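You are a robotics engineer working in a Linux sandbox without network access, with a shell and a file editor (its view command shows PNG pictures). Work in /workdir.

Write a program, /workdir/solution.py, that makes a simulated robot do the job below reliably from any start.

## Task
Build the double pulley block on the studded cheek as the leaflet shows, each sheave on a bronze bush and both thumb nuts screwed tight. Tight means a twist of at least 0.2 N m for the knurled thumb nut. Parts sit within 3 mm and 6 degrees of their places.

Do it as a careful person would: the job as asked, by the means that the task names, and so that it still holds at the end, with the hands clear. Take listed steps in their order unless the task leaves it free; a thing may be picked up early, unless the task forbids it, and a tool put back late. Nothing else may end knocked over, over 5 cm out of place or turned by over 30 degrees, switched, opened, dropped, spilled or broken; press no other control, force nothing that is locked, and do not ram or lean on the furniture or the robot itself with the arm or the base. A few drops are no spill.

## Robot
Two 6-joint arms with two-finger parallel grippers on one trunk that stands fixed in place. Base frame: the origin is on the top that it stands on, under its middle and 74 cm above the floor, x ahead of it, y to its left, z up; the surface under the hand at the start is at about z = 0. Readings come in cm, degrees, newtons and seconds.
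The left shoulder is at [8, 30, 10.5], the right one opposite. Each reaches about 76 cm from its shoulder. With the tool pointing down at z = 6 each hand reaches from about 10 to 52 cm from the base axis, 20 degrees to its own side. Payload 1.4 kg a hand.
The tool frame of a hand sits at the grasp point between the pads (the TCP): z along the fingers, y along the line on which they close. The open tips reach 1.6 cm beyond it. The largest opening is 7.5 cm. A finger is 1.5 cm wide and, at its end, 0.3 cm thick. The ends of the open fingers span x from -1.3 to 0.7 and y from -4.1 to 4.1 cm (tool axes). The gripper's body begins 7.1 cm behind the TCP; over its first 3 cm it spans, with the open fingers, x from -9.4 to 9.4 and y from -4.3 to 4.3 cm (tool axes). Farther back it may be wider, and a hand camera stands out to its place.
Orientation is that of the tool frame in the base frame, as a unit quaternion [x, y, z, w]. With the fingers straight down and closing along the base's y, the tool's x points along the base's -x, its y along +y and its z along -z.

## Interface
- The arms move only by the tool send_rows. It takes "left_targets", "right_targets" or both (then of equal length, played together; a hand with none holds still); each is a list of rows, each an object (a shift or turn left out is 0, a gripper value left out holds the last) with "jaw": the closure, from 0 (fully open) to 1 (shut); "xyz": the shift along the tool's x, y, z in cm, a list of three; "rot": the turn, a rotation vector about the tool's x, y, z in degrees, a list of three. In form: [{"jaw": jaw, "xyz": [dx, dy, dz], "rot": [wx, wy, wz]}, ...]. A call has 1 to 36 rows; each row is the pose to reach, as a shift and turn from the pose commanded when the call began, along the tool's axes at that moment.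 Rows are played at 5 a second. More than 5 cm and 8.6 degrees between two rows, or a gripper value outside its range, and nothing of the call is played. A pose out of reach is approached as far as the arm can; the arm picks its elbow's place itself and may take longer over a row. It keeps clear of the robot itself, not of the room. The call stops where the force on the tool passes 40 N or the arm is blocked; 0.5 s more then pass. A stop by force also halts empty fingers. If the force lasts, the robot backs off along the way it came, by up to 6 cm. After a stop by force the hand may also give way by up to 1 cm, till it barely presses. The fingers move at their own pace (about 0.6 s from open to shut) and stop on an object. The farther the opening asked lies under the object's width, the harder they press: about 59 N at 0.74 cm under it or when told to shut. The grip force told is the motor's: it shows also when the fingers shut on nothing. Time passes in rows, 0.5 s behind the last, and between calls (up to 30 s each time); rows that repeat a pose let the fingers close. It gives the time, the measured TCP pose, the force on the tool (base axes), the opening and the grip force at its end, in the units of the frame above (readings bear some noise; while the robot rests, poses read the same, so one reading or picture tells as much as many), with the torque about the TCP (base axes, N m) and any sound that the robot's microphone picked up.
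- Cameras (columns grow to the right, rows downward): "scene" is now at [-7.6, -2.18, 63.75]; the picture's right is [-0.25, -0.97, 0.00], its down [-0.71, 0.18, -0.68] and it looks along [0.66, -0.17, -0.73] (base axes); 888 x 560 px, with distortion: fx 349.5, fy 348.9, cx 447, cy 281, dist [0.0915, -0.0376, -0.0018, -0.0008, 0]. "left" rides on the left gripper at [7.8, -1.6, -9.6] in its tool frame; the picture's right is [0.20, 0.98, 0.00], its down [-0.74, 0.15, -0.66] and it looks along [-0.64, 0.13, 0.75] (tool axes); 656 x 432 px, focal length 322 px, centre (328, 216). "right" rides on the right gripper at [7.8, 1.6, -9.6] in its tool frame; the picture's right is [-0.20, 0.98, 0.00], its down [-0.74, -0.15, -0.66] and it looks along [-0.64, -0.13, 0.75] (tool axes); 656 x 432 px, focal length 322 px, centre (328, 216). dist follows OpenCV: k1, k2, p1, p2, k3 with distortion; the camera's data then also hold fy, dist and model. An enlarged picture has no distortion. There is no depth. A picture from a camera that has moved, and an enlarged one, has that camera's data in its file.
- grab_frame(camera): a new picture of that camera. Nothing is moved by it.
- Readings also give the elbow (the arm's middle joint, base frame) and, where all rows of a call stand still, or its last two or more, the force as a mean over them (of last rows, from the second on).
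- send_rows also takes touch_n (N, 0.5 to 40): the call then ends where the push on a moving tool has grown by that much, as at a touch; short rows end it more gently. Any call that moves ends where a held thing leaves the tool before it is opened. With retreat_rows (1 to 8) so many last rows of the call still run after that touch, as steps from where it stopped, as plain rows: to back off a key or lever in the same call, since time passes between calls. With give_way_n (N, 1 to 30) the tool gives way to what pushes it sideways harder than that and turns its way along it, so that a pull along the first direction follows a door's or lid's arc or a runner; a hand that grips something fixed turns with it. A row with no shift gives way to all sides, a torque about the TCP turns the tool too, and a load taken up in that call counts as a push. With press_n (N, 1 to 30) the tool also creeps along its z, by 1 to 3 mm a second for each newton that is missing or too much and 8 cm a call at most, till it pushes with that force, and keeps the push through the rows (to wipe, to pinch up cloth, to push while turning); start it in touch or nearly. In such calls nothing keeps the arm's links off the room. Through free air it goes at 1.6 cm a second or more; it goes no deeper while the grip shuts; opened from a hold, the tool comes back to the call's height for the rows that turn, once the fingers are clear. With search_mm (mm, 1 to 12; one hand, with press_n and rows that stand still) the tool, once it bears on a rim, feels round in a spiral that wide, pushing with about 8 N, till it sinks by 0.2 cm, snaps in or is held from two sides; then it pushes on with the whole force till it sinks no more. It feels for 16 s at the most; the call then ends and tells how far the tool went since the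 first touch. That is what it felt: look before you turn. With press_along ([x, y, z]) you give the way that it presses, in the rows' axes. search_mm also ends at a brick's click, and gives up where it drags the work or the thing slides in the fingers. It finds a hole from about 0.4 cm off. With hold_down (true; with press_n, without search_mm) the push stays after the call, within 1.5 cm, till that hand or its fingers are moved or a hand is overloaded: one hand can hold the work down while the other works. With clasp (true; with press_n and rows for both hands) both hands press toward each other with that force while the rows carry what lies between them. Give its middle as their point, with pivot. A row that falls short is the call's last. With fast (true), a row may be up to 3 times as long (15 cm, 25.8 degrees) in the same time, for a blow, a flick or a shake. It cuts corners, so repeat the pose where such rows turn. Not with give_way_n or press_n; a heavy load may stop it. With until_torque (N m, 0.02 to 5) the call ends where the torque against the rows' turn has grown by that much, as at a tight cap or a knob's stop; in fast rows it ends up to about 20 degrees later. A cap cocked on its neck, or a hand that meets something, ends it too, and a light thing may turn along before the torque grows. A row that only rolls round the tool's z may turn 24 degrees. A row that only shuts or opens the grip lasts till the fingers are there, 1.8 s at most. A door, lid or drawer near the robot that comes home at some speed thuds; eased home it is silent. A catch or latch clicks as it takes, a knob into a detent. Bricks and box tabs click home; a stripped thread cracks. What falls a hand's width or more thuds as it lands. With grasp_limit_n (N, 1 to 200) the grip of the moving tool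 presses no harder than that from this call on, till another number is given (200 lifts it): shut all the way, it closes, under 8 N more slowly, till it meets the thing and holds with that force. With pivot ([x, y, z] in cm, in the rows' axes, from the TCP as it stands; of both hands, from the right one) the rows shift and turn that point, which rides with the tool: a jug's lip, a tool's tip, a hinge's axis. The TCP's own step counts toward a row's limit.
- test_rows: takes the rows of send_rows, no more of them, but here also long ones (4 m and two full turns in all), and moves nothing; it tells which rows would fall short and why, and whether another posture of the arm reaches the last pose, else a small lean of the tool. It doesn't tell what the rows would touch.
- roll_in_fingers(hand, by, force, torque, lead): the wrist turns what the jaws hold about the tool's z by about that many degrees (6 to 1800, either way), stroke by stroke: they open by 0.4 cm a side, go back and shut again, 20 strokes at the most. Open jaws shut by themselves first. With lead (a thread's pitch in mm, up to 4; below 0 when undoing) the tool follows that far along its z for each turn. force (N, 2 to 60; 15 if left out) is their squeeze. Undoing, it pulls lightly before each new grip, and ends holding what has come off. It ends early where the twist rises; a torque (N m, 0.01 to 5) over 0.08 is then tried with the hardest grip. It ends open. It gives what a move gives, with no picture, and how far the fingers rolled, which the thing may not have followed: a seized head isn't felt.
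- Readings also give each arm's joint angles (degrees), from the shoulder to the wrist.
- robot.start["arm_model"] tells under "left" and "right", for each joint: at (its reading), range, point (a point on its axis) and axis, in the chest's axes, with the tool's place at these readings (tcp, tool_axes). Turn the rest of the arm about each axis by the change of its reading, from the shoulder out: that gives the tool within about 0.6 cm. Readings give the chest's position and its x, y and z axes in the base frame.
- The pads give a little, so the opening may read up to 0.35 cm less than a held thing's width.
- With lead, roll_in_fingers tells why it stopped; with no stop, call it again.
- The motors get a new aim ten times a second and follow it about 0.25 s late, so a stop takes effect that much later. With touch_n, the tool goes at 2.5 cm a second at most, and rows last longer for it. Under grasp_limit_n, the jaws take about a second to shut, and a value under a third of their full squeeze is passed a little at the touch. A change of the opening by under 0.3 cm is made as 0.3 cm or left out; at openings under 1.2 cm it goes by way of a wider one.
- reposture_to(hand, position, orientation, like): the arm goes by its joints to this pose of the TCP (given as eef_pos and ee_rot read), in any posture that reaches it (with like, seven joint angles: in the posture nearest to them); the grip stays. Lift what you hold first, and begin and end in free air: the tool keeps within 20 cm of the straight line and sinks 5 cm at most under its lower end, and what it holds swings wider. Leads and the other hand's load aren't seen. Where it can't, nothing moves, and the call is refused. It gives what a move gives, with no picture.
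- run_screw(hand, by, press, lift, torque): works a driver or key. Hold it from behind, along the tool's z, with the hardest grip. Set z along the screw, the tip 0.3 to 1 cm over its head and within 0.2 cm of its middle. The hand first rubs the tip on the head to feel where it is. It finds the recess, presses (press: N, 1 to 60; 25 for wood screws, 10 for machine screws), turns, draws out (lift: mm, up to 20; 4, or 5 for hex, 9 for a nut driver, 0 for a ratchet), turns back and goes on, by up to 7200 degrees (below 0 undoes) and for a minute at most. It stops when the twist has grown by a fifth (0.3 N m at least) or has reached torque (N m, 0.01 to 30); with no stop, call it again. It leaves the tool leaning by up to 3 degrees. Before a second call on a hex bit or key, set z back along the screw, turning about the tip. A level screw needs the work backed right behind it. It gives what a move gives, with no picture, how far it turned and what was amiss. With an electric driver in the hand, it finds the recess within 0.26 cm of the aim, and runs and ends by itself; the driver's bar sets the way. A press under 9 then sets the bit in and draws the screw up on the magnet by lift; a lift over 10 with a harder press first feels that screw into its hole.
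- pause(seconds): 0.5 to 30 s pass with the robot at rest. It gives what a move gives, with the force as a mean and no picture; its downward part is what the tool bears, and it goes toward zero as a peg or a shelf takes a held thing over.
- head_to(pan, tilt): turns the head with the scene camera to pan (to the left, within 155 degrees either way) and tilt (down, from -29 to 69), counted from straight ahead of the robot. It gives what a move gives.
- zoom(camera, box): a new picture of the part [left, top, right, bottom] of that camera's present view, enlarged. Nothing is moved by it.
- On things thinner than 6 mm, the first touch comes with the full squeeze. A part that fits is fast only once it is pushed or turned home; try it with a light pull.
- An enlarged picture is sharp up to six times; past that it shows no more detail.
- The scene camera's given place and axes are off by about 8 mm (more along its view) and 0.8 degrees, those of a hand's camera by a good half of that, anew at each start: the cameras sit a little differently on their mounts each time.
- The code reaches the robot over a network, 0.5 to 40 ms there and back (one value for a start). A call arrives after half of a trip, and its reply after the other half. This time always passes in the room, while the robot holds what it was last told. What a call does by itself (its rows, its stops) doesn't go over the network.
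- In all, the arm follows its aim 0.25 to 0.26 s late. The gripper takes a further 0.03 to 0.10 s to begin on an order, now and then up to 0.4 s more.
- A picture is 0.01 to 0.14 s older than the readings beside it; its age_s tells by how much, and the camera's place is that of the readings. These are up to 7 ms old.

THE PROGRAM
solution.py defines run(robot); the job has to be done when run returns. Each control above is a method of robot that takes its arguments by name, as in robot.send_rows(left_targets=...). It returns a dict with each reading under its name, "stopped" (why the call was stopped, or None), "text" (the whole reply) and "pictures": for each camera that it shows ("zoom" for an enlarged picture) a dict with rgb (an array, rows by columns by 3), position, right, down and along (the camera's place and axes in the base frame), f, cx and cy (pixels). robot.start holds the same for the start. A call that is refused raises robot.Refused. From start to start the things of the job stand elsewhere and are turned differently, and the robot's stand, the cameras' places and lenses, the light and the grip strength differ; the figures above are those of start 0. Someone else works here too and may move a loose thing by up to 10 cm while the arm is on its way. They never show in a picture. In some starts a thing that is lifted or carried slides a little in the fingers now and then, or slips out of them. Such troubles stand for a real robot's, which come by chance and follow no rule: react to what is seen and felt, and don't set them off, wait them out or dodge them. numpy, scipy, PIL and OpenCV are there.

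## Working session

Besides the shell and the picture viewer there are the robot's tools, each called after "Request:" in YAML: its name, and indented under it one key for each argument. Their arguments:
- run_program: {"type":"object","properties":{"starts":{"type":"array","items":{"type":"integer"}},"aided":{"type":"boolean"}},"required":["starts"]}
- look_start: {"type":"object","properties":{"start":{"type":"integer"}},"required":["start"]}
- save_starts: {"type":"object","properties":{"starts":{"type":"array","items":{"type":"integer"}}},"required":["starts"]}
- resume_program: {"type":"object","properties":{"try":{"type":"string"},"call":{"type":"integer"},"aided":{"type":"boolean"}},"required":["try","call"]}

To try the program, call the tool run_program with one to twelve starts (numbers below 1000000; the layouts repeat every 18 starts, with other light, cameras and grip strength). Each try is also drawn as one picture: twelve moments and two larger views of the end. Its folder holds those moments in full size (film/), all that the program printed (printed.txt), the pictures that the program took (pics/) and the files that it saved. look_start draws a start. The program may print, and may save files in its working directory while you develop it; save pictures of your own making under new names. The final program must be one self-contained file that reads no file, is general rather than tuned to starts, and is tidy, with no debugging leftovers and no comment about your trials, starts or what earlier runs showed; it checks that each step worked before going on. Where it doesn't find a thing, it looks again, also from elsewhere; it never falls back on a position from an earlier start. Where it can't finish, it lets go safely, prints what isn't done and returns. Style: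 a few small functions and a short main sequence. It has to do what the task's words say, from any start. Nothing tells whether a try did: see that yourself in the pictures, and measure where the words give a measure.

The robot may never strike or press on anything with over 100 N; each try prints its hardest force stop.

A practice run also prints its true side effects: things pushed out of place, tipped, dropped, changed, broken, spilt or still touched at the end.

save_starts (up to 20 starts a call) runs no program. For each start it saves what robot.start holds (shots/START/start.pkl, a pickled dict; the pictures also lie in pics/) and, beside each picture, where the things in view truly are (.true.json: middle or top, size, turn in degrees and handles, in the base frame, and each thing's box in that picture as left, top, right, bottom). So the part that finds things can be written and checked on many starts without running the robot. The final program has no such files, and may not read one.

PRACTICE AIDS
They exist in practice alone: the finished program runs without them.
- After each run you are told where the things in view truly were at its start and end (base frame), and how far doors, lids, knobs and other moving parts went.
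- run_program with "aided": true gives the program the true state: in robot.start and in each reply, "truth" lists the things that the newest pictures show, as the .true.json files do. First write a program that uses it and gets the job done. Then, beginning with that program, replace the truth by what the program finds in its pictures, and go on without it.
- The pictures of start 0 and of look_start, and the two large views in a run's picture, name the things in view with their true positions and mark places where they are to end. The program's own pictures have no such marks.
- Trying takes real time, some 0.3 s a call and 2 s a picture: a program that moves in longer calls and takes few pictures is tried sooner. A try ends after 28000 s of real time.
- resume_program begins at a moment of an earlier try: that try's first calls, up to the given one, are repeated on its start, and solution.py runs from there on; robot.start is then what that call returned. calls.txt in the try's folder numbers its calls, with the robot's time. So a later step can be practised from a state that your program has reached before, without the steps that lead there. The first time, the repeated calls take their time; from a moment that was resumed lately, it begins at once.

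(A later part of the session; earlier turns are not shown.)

View /workdir/runs/031_start104/film.png

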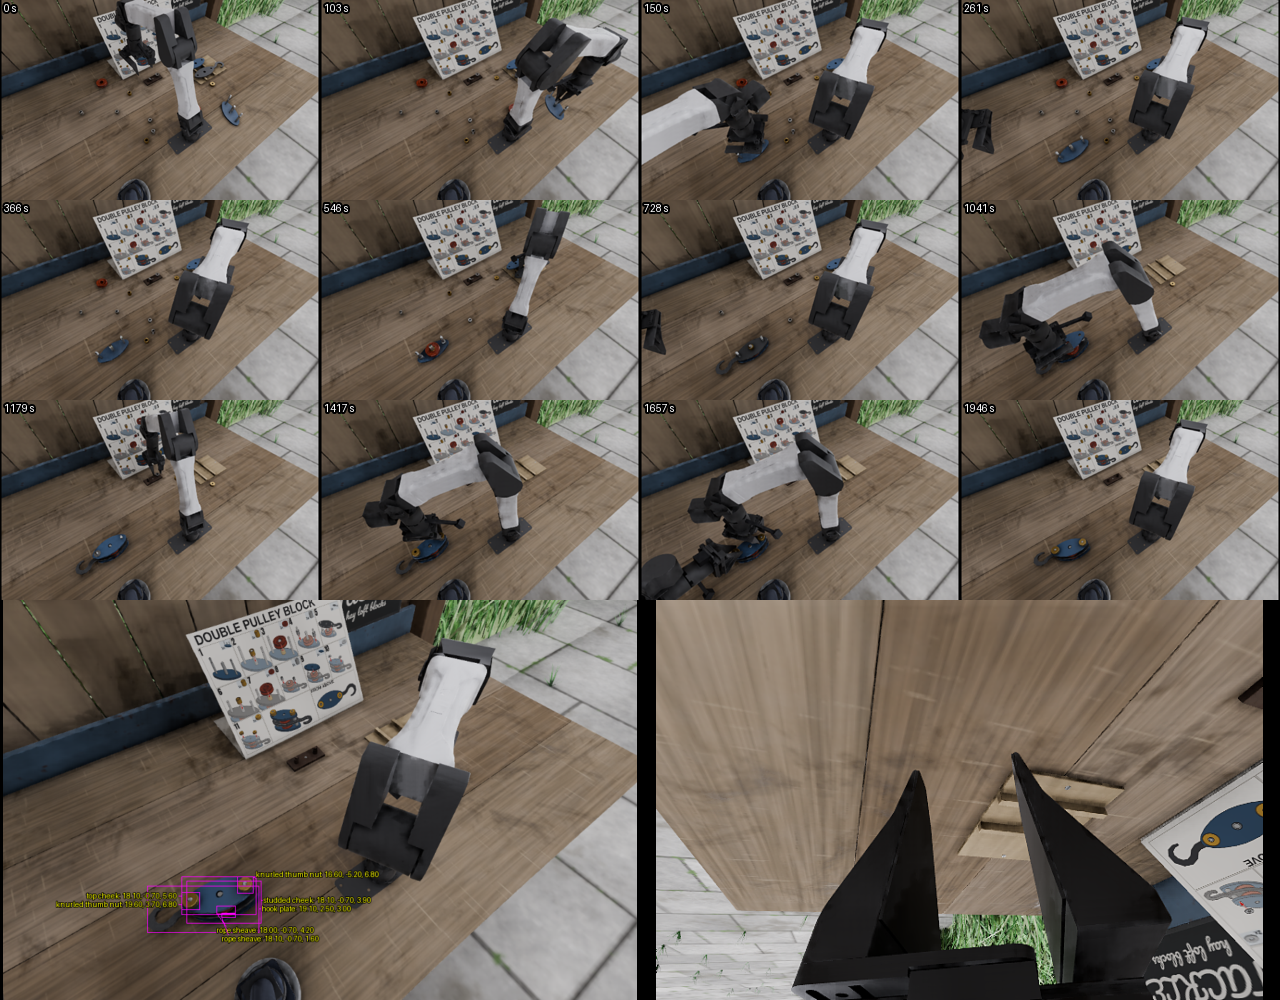

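```bash
cd /workdir; wc -l dev/src/*.py; cat dev/src/00_head.py dev/src/10_poses.py
```

```text
   23 dev/src/00_head.py
   99 dev/src/10_poses.py
  214 dev/src/20_shapes.py
  157 dev/src/30_vision.py
  107 dev/src/40_hand.py
  240 dev/src/50_plan.py
  373 dev/src/60_survey.py
  276 dev/src/70_job.py
 1489 total
"""Builds the double pulley block on the studded cheek.

The scene camera finds the parts; the hand cameras measure each part, its seat in the fingers and
the block by fitting their edges. Lengths are in cm, angles in degrees, poses are 4 x 4 matrices.
"""
import contextlib
import copy
import functools
import itertools
import operator

import cv2
import numpy as np
from numpy.linalg import inv, norm
from scipy.optimize import least_squares
from scipy.spatial.distance import cdist
from scipy.spatial.transform import Rotation

FIRST, LAST = operator.itemgetter(0), operator.itemgetter(-1)


class Trouble(Exception):
    """A step did not work."""
# ---------------------------------------------------------------- poses and kinematics

BASES = {"left": (6.0, 30.0, 10.5), "right": (6.0, -30.0, 10.5)}
UPPER_ARM, FOREARM, WRIST, TOOL = 26.4, (24.5, 0.0, 6.0), 7.4, (4.4, 0.0, 16.63)
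JOINT_RANGES = np.array([[-145, 145], [-88, 118], [22, 175], [-178, -2], [-88, 88], [-118, 118]])
LONGEST_SPAN = 51.5


def shift(x=0.0, y=0.0, z=0.0):
    pose = np.eye(4)
    pose[:3, 3] = x, y, z
    return pose


def turn(axis, degrees):
    i, j = {"x": (1, 2), "y": (2, 0), "z": (0, 1)}[axis]
    pose = np.eye(4)
    pose[i, i] = pose[j, j] = np.cos(np.radians(degrees))
    pose[j, i] = np.sin(np.radians(degrees))
    pose[i, j] = -pose[j, i]
    return pose


def make_pose(position, rotation):
    pose = shift(*position)
    pose[:3, :3] = rotation.as_matrix()
    return pose


def apply(pose, points):
    return np.asarray(points) @ pose[:3, :3].T + pose[:3, 3]


def nudged(pose, step):
    """The pose shifted by step[:3] and turned about its own origin by step[3:]."""
    turned = Rotation.from_rotvec(step[3:], degrees=True) * Rotation.from_matrix(pose[:3, :3])
    return make_pose(pose[:3, 3] + step[:3], turned)


def difference(start, end):
    """The step that nudges start to end."""
    spin = Rotation.from_matrix(end[:3, :3] @ start[:3, :3].T).as_rotvec(degrees=True)
    return np.r_[end[:3, 3] - start[:3, 3], spin]


def tilt_of(pose):
    return np.degrees(np.arccos(np.clip(pose[2, 2], -1, 1)))


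def yaw_of(pose):
    return np.degrees(np.arctan2(pose[1, 0], pose[0, 0]))


def apart(a, b):
    """The level distance between two poses."""
    return norm(a[:2, 3] - b[:2, 3])


class Arm:
    """The kinematics of an arm whose joints stand beyond their readings by the offsets."""

    def __init__(self, side):
        self.side, self.base, self.offsets = side, np.array(BASES[side]), np.zeros(6)

    def links(self, joints):
        """The frames of shoulder, elbow, forearm end and tool."""
        shoulder = shift(*self.base) @ turn("z", joints[0]) @ shift(2.0) @ turn("y", joints[1])
        elbow = shoulder @ shift(z=UPPER_ARM) @ turn("y", joints[2] - 90)
        forearm = elbow @ shift(*FOREARM) @ turn("y", joints[3])
        wrist = forearm @ shift(z=-WRIST) @ turn("x", joints[4]) @ turn("z", joints[5]) @ turn("y", 180)
        return shoulder, elbow, forearm, wrist @ shift(*TOOL)

    def tool_pose(self, joints):
        return self.links(joints)[-1]

    def swing_to(self, point):
        return np.degrees(np.arctan2(point[1] - self.base[1], point[0] - self.base[0]))

    def joints_for(self, tool):
        """The joint angles for a tool pose; the elbow comes out just past its range where the arm is too short."""
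        wrist = apply(tool, np.negative(TOOL))
        swing = self.swing_to(wrist)
        rest = turn("z", -swing) @ tool @ turn("y", 180)
        pitch = np.arctan2(rest[0, 2], rest[2, 2])
        out = norm((wrist - self.base)[:2]) - 2.0 + WRIST * np.sin(pitch)
        up = wrist[2] - self.base[2] + WRIST * np.cos(pitch)
        span, lower = min(np.hypot(out, up), LONGEST_SPAN), norm(FOREARM)
        cosines = [(span**2 + UPPER_ARM**2 - lower**2) / (2 * span * UPPER_ARM),
                   (span**2 - UPPER_ARM**2 - lower**2) / (2 * lower * UPPER_ARM)]
        lift, bend = np.arccos(np.clip(cosines, -1, 1))
        shoulder, elbow = np.arctan2(out, up) - lift, bend + np.arctan2(FOREARM[2], FOREARM[0])
        rest_angles = [shoulder, elbow, pitch + np.pi / 2 - shoulder - elbow,
                       -np.arcsin(np.clip(rest[1, 2], -1, 1)), np.arctan2(rest[1, 0], rest[1, 1])]
        return np.r_[swing, np.degrees(rest_angles)]

    def stops(self, margin=0.0):
        """The lowest and the highest joint angles, with a margin."""
        offsets = self.offsets * [1, 1, 0, 1, 1, 1]
        return JOINT_RANGES[:, 0] + offsets + margin, JOINT_RANGES[:, 1] + offsets - margin
```

```bash
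cd /workdir; cat dev/src/20_shapes.py dev/src/30_vision.py
```

```text
# ---------------------------------------------------------------- shapes

class Solid:
    """A body within the box low..high of its own frame; gap() is below zero inside it."""

    pose = np.eye(4)
    drawn = True

    def moved(self, pose):
        other = copy.copy(self)
        other.pose = pose @ self.pose
        return other


class Box(Solid):
    def __init__(self, low, high, drawn=False):
        self.low, self.high, self.drawn = np.array(low, float), np.array(high, float), drawn

    def gap(self, points):
        beyond = np.maximum(self.low - points, points - self.high)
        return norm(np.maximum(beyond, 0), axis=-1) + np.minimum(beyond.max(-1), 0)

    def lines(self, eye):
        corners = np.array(list(itertools.product(*zip(self.low, self.high))))
        return [np.linspace(a, b, 16)[1:-1] for a, b in itertools.combinations(corners, 2) if (a != b).sum() == 1]


class Balls(Solid):
    """A body made of balls (x, y, z, radius)."""

    drawn = False

    def __init__(self, balls):
        self.centres, self.radii = balls[:, :3], balls[:, 3]
        self.low, self.high = (self.centres - balls[:, 3:]).min(0), (self.centres + balls[:, 3:]).max(0)

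    def gap(self, points):
        return (cdist(points.reshape(-1, 3), self.centres) - self.radii).min(1).reshape(points.shape[:-1])


class Round(Solid):
    """An upright round or oval body. Profiles list (radius, height); bores list (x, profile)."""

    def __init__(self, profile, bores=(), marks=(), oval=False, x=0.0):
        self.profile, self.marks, self.oval, self.pose = np.array(profile, float), list(marks), oval, shift(x)
        self.bores = [(at, np.array(bore, float)) for at, bore in bores]
        self.radius = self.profile[:, 0].max()
        self.low = np.array([-self.radius, -self.radius * self.width(0), self.profile[0, 1]])
        self.high = np.array([self.radius, self.radius * self.width(0), self.profile[-1, 1]])

    def width(self, x):
        return 0.46 * (1 - 0.172 * np.minimum((x / self.radius) ** 2, 1)) if self.oval else 1.0

    def gap(self, points):
        x, y, z = np.moveaxis(points, -1, 0)
        radius = np.interp(z, *self.profile.T[::-1])
        side = np.hypot(x, y) * (1 - radius / (np.hypot(x, y / self.width(x)) + 1e-9))
        for at, bore in self.bores:
            side = np.maximum(side, np.interp(z, *bore.T[::-1]) - np.hypot(x - at, y))
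        end = np.maximum(self.low[2] - z, z - self.high[2])
        return np.hypot(np.maximum(side, 0), np.maximum(end, 0)) + np.minimum(np.maximum(side, end), 0)

    def lines(self, eye):
        lines = [circle(radius, z) for radius, z in list(self.profile) + self.marks]
        for line in lines:
            line[:, 1] *= self.width(line[:, 0])
        lines += [circle(radius, z) + [at, 0, 0] for at, bore in self.bores for radius, z in bore]
        if not self.oval:
            inset = min((self.high[2] - self.low[2]) / 4, 0.2)
            heights = np.linspace(self.low[2] + inset, self.high[2] - inset, max(int(5 * (self.high[2] - self.low[2])) - 1, 3))
            half = np.arccos(min(self.radius / np.hypot(eye[0], eye[1]), 1))
            for angle in np.arctan2(eye[1], eye[0]) + [-half, half]:
                lines.append(np.array([[self.radius * np.cos(angle), self.radius * np.sin(angle), z] for z in heights]))
        return lines


class Finger(Solid):
    """A finger in the tool frame, with its pad at y = offset."""

    HEIGHTS = [-6.3, -4.8, -4.0, -3.0, -2.5, -2.0, -1.5, -1.0, -0.7, 0.0, 0.7, 1.35, 1.6]
    BACKS = [-9.4, -9.4, -6.6, -4.07, -3.72, -3.37, -3.01, -2.65, -2.45, -1.98, -1.4, -0.81, -0.58]
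    THICKS = [3.0, 2.8, 2.6, 1.7, 1.273, 1.05, 0.828, 0.693, 0.612, 0.498, 0.37, 0.247, 0.2]
    FRONT = 0.57

    def __init__(self, offset):
        self.pose = shift(y=offset) @ np.diag([1, np.copysign(1, offset), 1, 1])
        self.low, self.high = np.array([-9.4, 0, -6.3]), np.array([self.FRONT, 3.0, 1.6])

    def gap(self, points):
        x, y, z = np.moveaxis(points, -1, 0)
        back, thick = np.interp(z, self.HEIGHTS, self.BACKS), np.interp(z, self.HEIGHTS, self.THICKS)
        return np.max([back - x, x - self.FRONT, -y, y - thick, z - 1.6, -6.3 - z], axis=0)

    def lines(self, eye):
        z = np.linspace(-2.5, 1.35, 30)
        back = np.c_[np.interp(z, self.HEIGHTS, self.BACKS), 0 * z, z]
        front = np.c_[0 * z + self.FRONT, np.interp(z, self.HEIGHTS, self.THICKS), z]
        return [back, front, np.linspace([-0.4, 0, 1.6], [0.3, 0, 1.6], 8),
                np.linspace([0.47, 0.06, 1.6], [0.47, 0.14, 1.6], 4)]


def circle(radius, z):
    angle = np.linspace(0, 2 * np.pi, int(16 + 16 * radius), endpoint=False)
    return np.c_[radius * np.cos(angle), radius * np.sin(angle), z + 0 * angle]


def tube(radius, height, chamfer, bore, bore_chamfer, marks=()):
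    def wall(r, c):
        return [(r - c, 0), (r, abs(c)), (r, height - abs(c)), (r - c, height)] if c else [(r, 0), (r, height)]
    return [Round(wall(radius, chamfer), [(0, wall(bore, -bore_chamfer))], [(r, height) for r in marks])]


def plate(holes):
    return [Round([(6.39, 0), (6.39, 0.8)], [(x, [(r, 0), (r, 0.8)]) for x, r in holes], oval=True)]


def moved(solids, pose):
    return [solid.moved(pose) for solid in solids]


def fingers(opening):
    return [Finger(opening / 2 + 1e-3), Finger(-opening / 2 - 1e-3)]


STUD_X, STUD_TOP, AXLE_TOP = 4.7, 7.705, 6.0
POSTS, LEANING = (-3, 3), shift(1.4, 0, 1.7) @ turn("y", 44) @ shift(z=-0.125)
HOLES = [(-STUD_X, 0.463), (0, 0.652), (STUD_X, 0.463)]
LEAFLET_FACE = Box([-21, 0, 0], [21, 0.05, 29.7], drawn=True).moved(turn("x", -26.8))
HOOK_LINE = np.array([[10.75 + 1.85 * np.cos(angle), 1.85 * np.sin(angle), 0.8] for angle in np.linspace(-0.5, 2.8, 16)])
SHAPES = {
    "bush": tube(0.91, 1.78, 0.082, 0.621, 0.082),
    "spacer": tube(0.802, 1.8, 0.085, 0.44, 0.085),
    "sheave": tube(2.646, 1.642, 0.1, 0.928, 0.123, marks=(2.14, 1.35)),
    "washer": tube(1.151, 0.25, 0, 0.438, 0),
    "nut": tube(1.3, 1.2, 0.1, 0.431, 0),
    "top cheek": plate(HOLES),
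    "hook plate": plate(HOLES) + [Box([6.3, -0.7, 0], [8.6, 0.7, 0.8]), Box([8.6, -2.3, 0], [13.2, 2.3, 0.8])],
    "cheek": plate([]) + [Round([(0.6, 0.8), (0.6, AXLE_TOP - 0.27), (0.4, AXLE_TOP)])]
    + [Round([(0.396, 0.8), (0.396, 5.78), (0.396, STUD_TOP - 0.21), (0.24, STUD_TOP)], x=x) for x in (-STUD_X, STUD_X)],
    "stand": [Box([-5, -2, 0], [5, 2, 0.8], drawn=True)]
    + [Round(profile, x=x) for x in POSTS for profile in ([(0.6, 0.8), (0.6, 2.2)], [(0.33, 2.2), (0.33, 2.9)])],
    "rack": [Box([-7, -3.6, 0], [13.7, 12.2, 0.8])] + [Box([x - 0.6, -3.6, 0], [x + 0.6, 12.2, 1.8]) for x in (-2, 4.2)],
    "leaflet": [Box([-21, 0, 0], [21, 6, 29.7]).moved(LEAFLET_FACE.pose), Box([-21, 5, 0], [21, 20, 10]),
                Box([-200, 19, 0], [200, 60, 100])],
    "pole": [Round([(radius, 0), (radius, height)]) for radius, height in ((5.3, 1.2), (3.6, 6), (2.4, 70))],
}
PLATES = ("cheek", "hook plate", "top cheek")
OBLONG = PLATES + ("stand",)


class Thing:
    """A thing on the bench; the poses of the parts that it carries are given in its own frame."""

    def __init__(self, kind, pose):
        self.kind, self.pose, self.level, self.parts, self.lost = kind, pose, pose[2, 3], [], False

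    @property
    def shape(self):
        return SHAPES[self.kind] + [solid for part in self.parts for solid in part.solids]

    @property
    def solids(self):
        return moved(self.shape, self.pose)

    @property
    def toppled(self):
        return tilt_of(self.pose) > 20

    @property
    def middle(self):
        return apply(self.pose, [0, 0, height_of(self.kind) / 2])


def levelled(pose, level):
    """The pose stood exactly upright on the level, unless it clearly leans."""
    return pose if tilt_of(pose) > 8 else shift(*pose[:2, 3], level) @ turn("z", yaw_of(pose))


def height_of(kind):
    return max(solid.high[2] for solid in SHAPES[kind])


def gripped_width(kind):
    return 2 * SHAPES[kind][kind == "cheek"].high[1]


def hidden(points, eye, solids):
    """Which of the points the solids hide from the eye."""
    result = np.zeros(len(points), bool)
    for solid in solids:
        into = inv(solid.pose)
        start = apply(into, points)
        ray = apply(into, eye) - start + 1e-9
        a, b = (solid.low - start) / ray, (solid.high - start) / ray
        near = np.maximum(np.minimum(a, b).max(1), 0.03 / norm(ray, axis=1))
        far = np.minimum(np.maximum(a, b).min(1), 1)
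        hit = (near < far) & ~result
        if hit.any():
            steps = np.linspace(near[hit], far[hit], 20)[..., None]
            result[hit] = (solid.gap(start[hit] + steps * ray[hit]) < -0.004).any(0)
    return result


def outline(solids, eye, blockers=()):
    """Points on the edges of the solids that the eye sees, and the edges' directions there."""
    points, directions = [], []
    for solid in solids:
        for line in solid.lines(apply(inv(solid.pose), eye)) if solid.drawn else ():
            line = apply(solid.pose, line)
            points.append(line)
            directions.append(np.gradient(line, axis=0, edge_order=2))
    points, directions = np.vstack(points), np.vstack(directions)
    seen = ~hidden(points, eye, list(solids) + list(blockers))
    return points[seen], directions[seen] / norm(directions[seen], axis=1, keepdims=True)
# ---------------------------------------------------------------- fitting shapes to pictures

def camera_pose(picture):
    axes = np.array([picture["right"], picture["down"], picture["along"]], float).T
    return make_pose(picture["position"], Rotation.from_matrix(axes))


class View:
    """A picture with its camera's pose and lens."""

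    def __init__(self, picture, pose):
        self.rgb, self.pose = picture["rgb"], pose
        self.focal = np.array([picture["f"], picture.get("fy", picture["f"])])
        self.centre = np.array([picture["cx"], picture["cy"]]) - 0.5
        self.size, self.bulge = np.array(self.rgb.shape[1::-1]), picture.get("dist", (0, 0))[:2]

    @property
    def eye(self):
        return self.pose[:3, 3]

    def lab(self):
        lab = cv2.cvtColor(self.rgb.astype(np.float32) / 255, cv2.COLOR_RGB2Lab)
        return cv2.GaussianBlur(lab * np.float32([1, 1.5, 1.5]), (0, 0), 0.8)

    def pixels(self, points):
        ahead = (points - self.eye) @ self.pose[:3, :3]
        return ahead[..., :2] / np.maximum(ahead[..., 2:], 0.1) * self.focal + self.centre

    def shows(self, points):
        pixels = self.pixels(points)
        return ((pixels > 2) & (pixels < self.size - 3)).all(-1)

    def scale(self, point):
        """Pixels per cm at the point."""
        return self.focal[0] / max((point - self.eye) @ self.pose[:3, 2], 0.1)

    def box_round(self, point, span):
        """The part of the picture that shows about span cm round the point."""
        half = self.size / 2 * np.clip(span * self.scale(point) / self.size[1], 1 / 6, 1)
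        off = self.pixels(point) - self.centre
        square = min(norm(off / self.focal) ** 2, 1.5)
        middle = np.clip(self.centre + off * (1 + np.dot(self.bulge, [square, square**2])), half, self.size - half)
        return np.r_[middle - half, middle + half].tolist()

    def sample(self, pixels, image=None):
        image = self.lab if image is None else image
        return cv2.remap(image, pixels.astype(np.float32), None, cv2.INTER_LINEAR, borderMode=cv2.BORDER_REPLICATE)


class EdgeProbe:
    """The contrast across a shape's edges in a view, and how a small step of the shape moves them."""

    def __init__(self, view, points, directions, origin):
        shown = view.shows(points)
        self.view, points, directions = view, points[shown], directions[shown]
        self.pixels = view.pixels(points)
        along = view.pixels(points + 0.01 * directions) - self.pixels
        self.along = along / (norm(along, axis=1, keepdims=True) + 1e-9)
        self.across = self.along[:, ::-1] * [-1, 1]
        pull = np.stack([((view.pixels(points + 0.01 * axis) - self.pixels) * self.across).sum(1) * 100
                         for axis in np.eye(3)], axis=1)
        self.slopes = np.c_[pull, np.radians(np.cross(points - origin, pull))]

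    def contrast(self, width):
        lines = self.pixels[:, None] + self.across[:, None] * np.arange(-width - 1, width + 2)[:, None]
        colours = sum(self.view.sample(lines + aside * self.along[:, None]) for aside in (-1.2, 0, 1.2)) / 3
        return norm(colours[:, 2:] - colours[:, :-2], axis=2)

    def nearest_edges(self, near):
        """The distance in pixels to the likeliest edge at each point, and that edge's contrast."""
        width = int(2.5 * near) + 2
        contrast = self.contrast(width)
        before, here, after = contrast[:, :-2], contrast[:, 1:-1], contrast[:, 2:]
        offsets = np.arange(1 - width, width)
        merit = ((here >= before) & (here > after)) * here / (here + 4) * np.exp(-0.5 * (offsets / near) ** 2)
        best = np.arange(len(merit)), merit.argmax(1)
        fraction = 0.5 * (before - after)[best] / np.minimum((before + after - 2 * here)[best], -1e-6)
        return offsets[best[1]] + np.clip(fraction, -0.5, 0.5), here[best] * (merit[best] > 0.05)

    def best_step(self, spread):
        """The step within the spread that lays the edges on most contrast, by shrinking random search."""
        slopes, random = self.slopes * spread, np.random.default_rng(0)
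        width = int(np.clip(2.5 * norm(slopes, axis=1).max(), 6, 120))
        contrast = self.contrast(width)
        merit, mean, covariance = contrast / (contrast + 6), np.zeros(6), np.eye(6)
        for _ in range(10):
            steps = random.multivariate_normal(mean, covariance, 600)
            blur = np.sqrt(((slopes @ covariance) * slopes).sum(1).mean()) / 5
            cells = np.clip(np.rint(steps @ slopes.T).astype(int) + width, 0, 2 * width)
            scores = cv2.GaussianBlur(merit, (0, 1), max(blur, 0.5))[np.arange(len(merit)), cells].mean(1)
            best = steps[np.argsort(-scores)[:40]]
            mean, covariance = best.mean(0), np.cov(best.T) * 1.2 + 1e-8 * np.eye(6)
        return mean * spread


def fit(view, shape, pose, spread, blockers=(), rounds=2):
    """Fits the shape's pose to the view. Gives the pose and the share of edges that were found."""
    start, spread = pose, np.asarray(spread, float) + 1e-6
    for stage, near in enumerate([None] * rounds + [3, 2, 1.5]):
        if stage <= rounds:
            edges = outline(shape, apply(inv(pose), view.eye), moved(blockers, inv(pose)))
        probe = EdgeProbe(view, apply(pose, edges[0]), edges[1] @ pose[:3, :3].T, pose[:3, 3]) if len(edges[0]) else None
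        if probe is None or len(probe.pixels) < 25:
            return start, 0.0
        if near is None:
            pose = nudged(pose, probe.best_step(spread * 0.4**stage))
            continue
        distance, contrast = probe.nearest_edges(near)
        slopes, drift, step = probe.slopes * spread, difference(start, pose) / spread, np.zeros(6)
        for _ in range(8):
            weights = contrast / (contrast + 6) / (1 + (2 * (distance - slopes @ step) / near) ** 2) ** 2
            step = np.linalg.solve(slopes.T @ (slopes * weights[:, None]) + 0.3 * np.eye(6),
                                   slopes.T @ (weights * distance) - 0.3 * drift)
        pose = nudged(pose, step * spread)
    return pose, float(np.mean((abs(distance - slopes @ step) < 1) * contrast / (contrast + 1.5)))


def edge_maps(view, centre, half, cell):
    """The view flattened onto the level square round centre, as edge strength in 8 directions."""
    steps = np.arange(-half, half + 1) * cell
    grid = centre + np.stack(np.broadcast_arrays(steps[None, :], steps[:, None], 0.0), axis=-1)
    smooth = cv2.GaussianBlur(view.lab, (0, 0), max(0.5 * cell * view.scale(centre), 0.3))
    flat = view.sample(view.pixels(grid), smooth)
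    dx, dy = cv2.Sobel(flat, -1, 1, 0, scale=0.25), cv2.Sobel(flat, -1, 0, 1, scale=0.25)
    xx, xy, yy = (dx * dx).sum(2), (dx * dy).sum(2), (dy * dy).sum(2)
    angles = np.arange(8, dtype=np.float32)[:, None, None] * np.pi / 8
    strength = np.sqrt(np.maximum(xx * np.sin(angles) ** 2 - xy * np.sin(2 * angles) + yy * np.cos(angles) ** 2, 0))
    return (strength - np.roll(strength, 4, axis=0)) / (np.sqrt(xx + yy) + 5) * view.shows(grid)


def search(view, shape, guesses, reach, count, blockers=()):
    """The likeliest (score, pose) pairs for the shape within reach of the guesses, which differ in yaw only."""
    size = max(norm(np.maximum(-solid.low, solid.high)[:2]) for solid in shape)
    cell = max(0.05 + 0.012 * size, 0.7 / view.scale(guesses[0][:3, 3]))
    outlines = [outline(moved(shape, guess), view.eye, blockers) for guess in guesses]
    if min(len(points) for points, _ in outlines) < 20:
        return []
    centre = np.r_[guesses[0][:2, 3], np.median(outlines[0][0][:, 2])]
    if view.eye[2] - centre[2] < 0.25 * norm(view.eye - centre):
        return []
    span, templates = int(reach / cell), []
    for points, directions in outlines:
        here, there = (view.eye + ray * (centre[2] - view.eye[2]) / ray[:, 2:]
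                       for ray in (points - view.eye, points + 0.01 * directions - view.eye))
        angles = np.rint(np.arctan2(*(there - here).T[1::-1]) * 8 / np.pi) % 8
        templates.append(np.unique(np.c_[angles, np.rint((here - centre)[:, :2] / cell)].astype(int), axis=0))
    border = max(abs(template[:, 1:]).max() for template in templates)
    maps, side = edge_maps(view, centre, span + border, cell), 2 * span + 1
    scores = np.array([sum(maps[k, border + y:border + y + side, border + x:border + x + side]
                           for k, x, y in template) / len(template) for template in templates])
    best, found = scores.max(0), []
    for _ in range(count):
        y, x = np.unravel_index(best.argmax(), best.shape)
        found.append((best[y, x], shift((x - span) * cell, (y - span) * cell) @ guesses[scores[:, y, x].argmax()]))
        cv2.circle(best, (int(x), int(y)), int(0.6 / cell), -1, -1)
    return found
```

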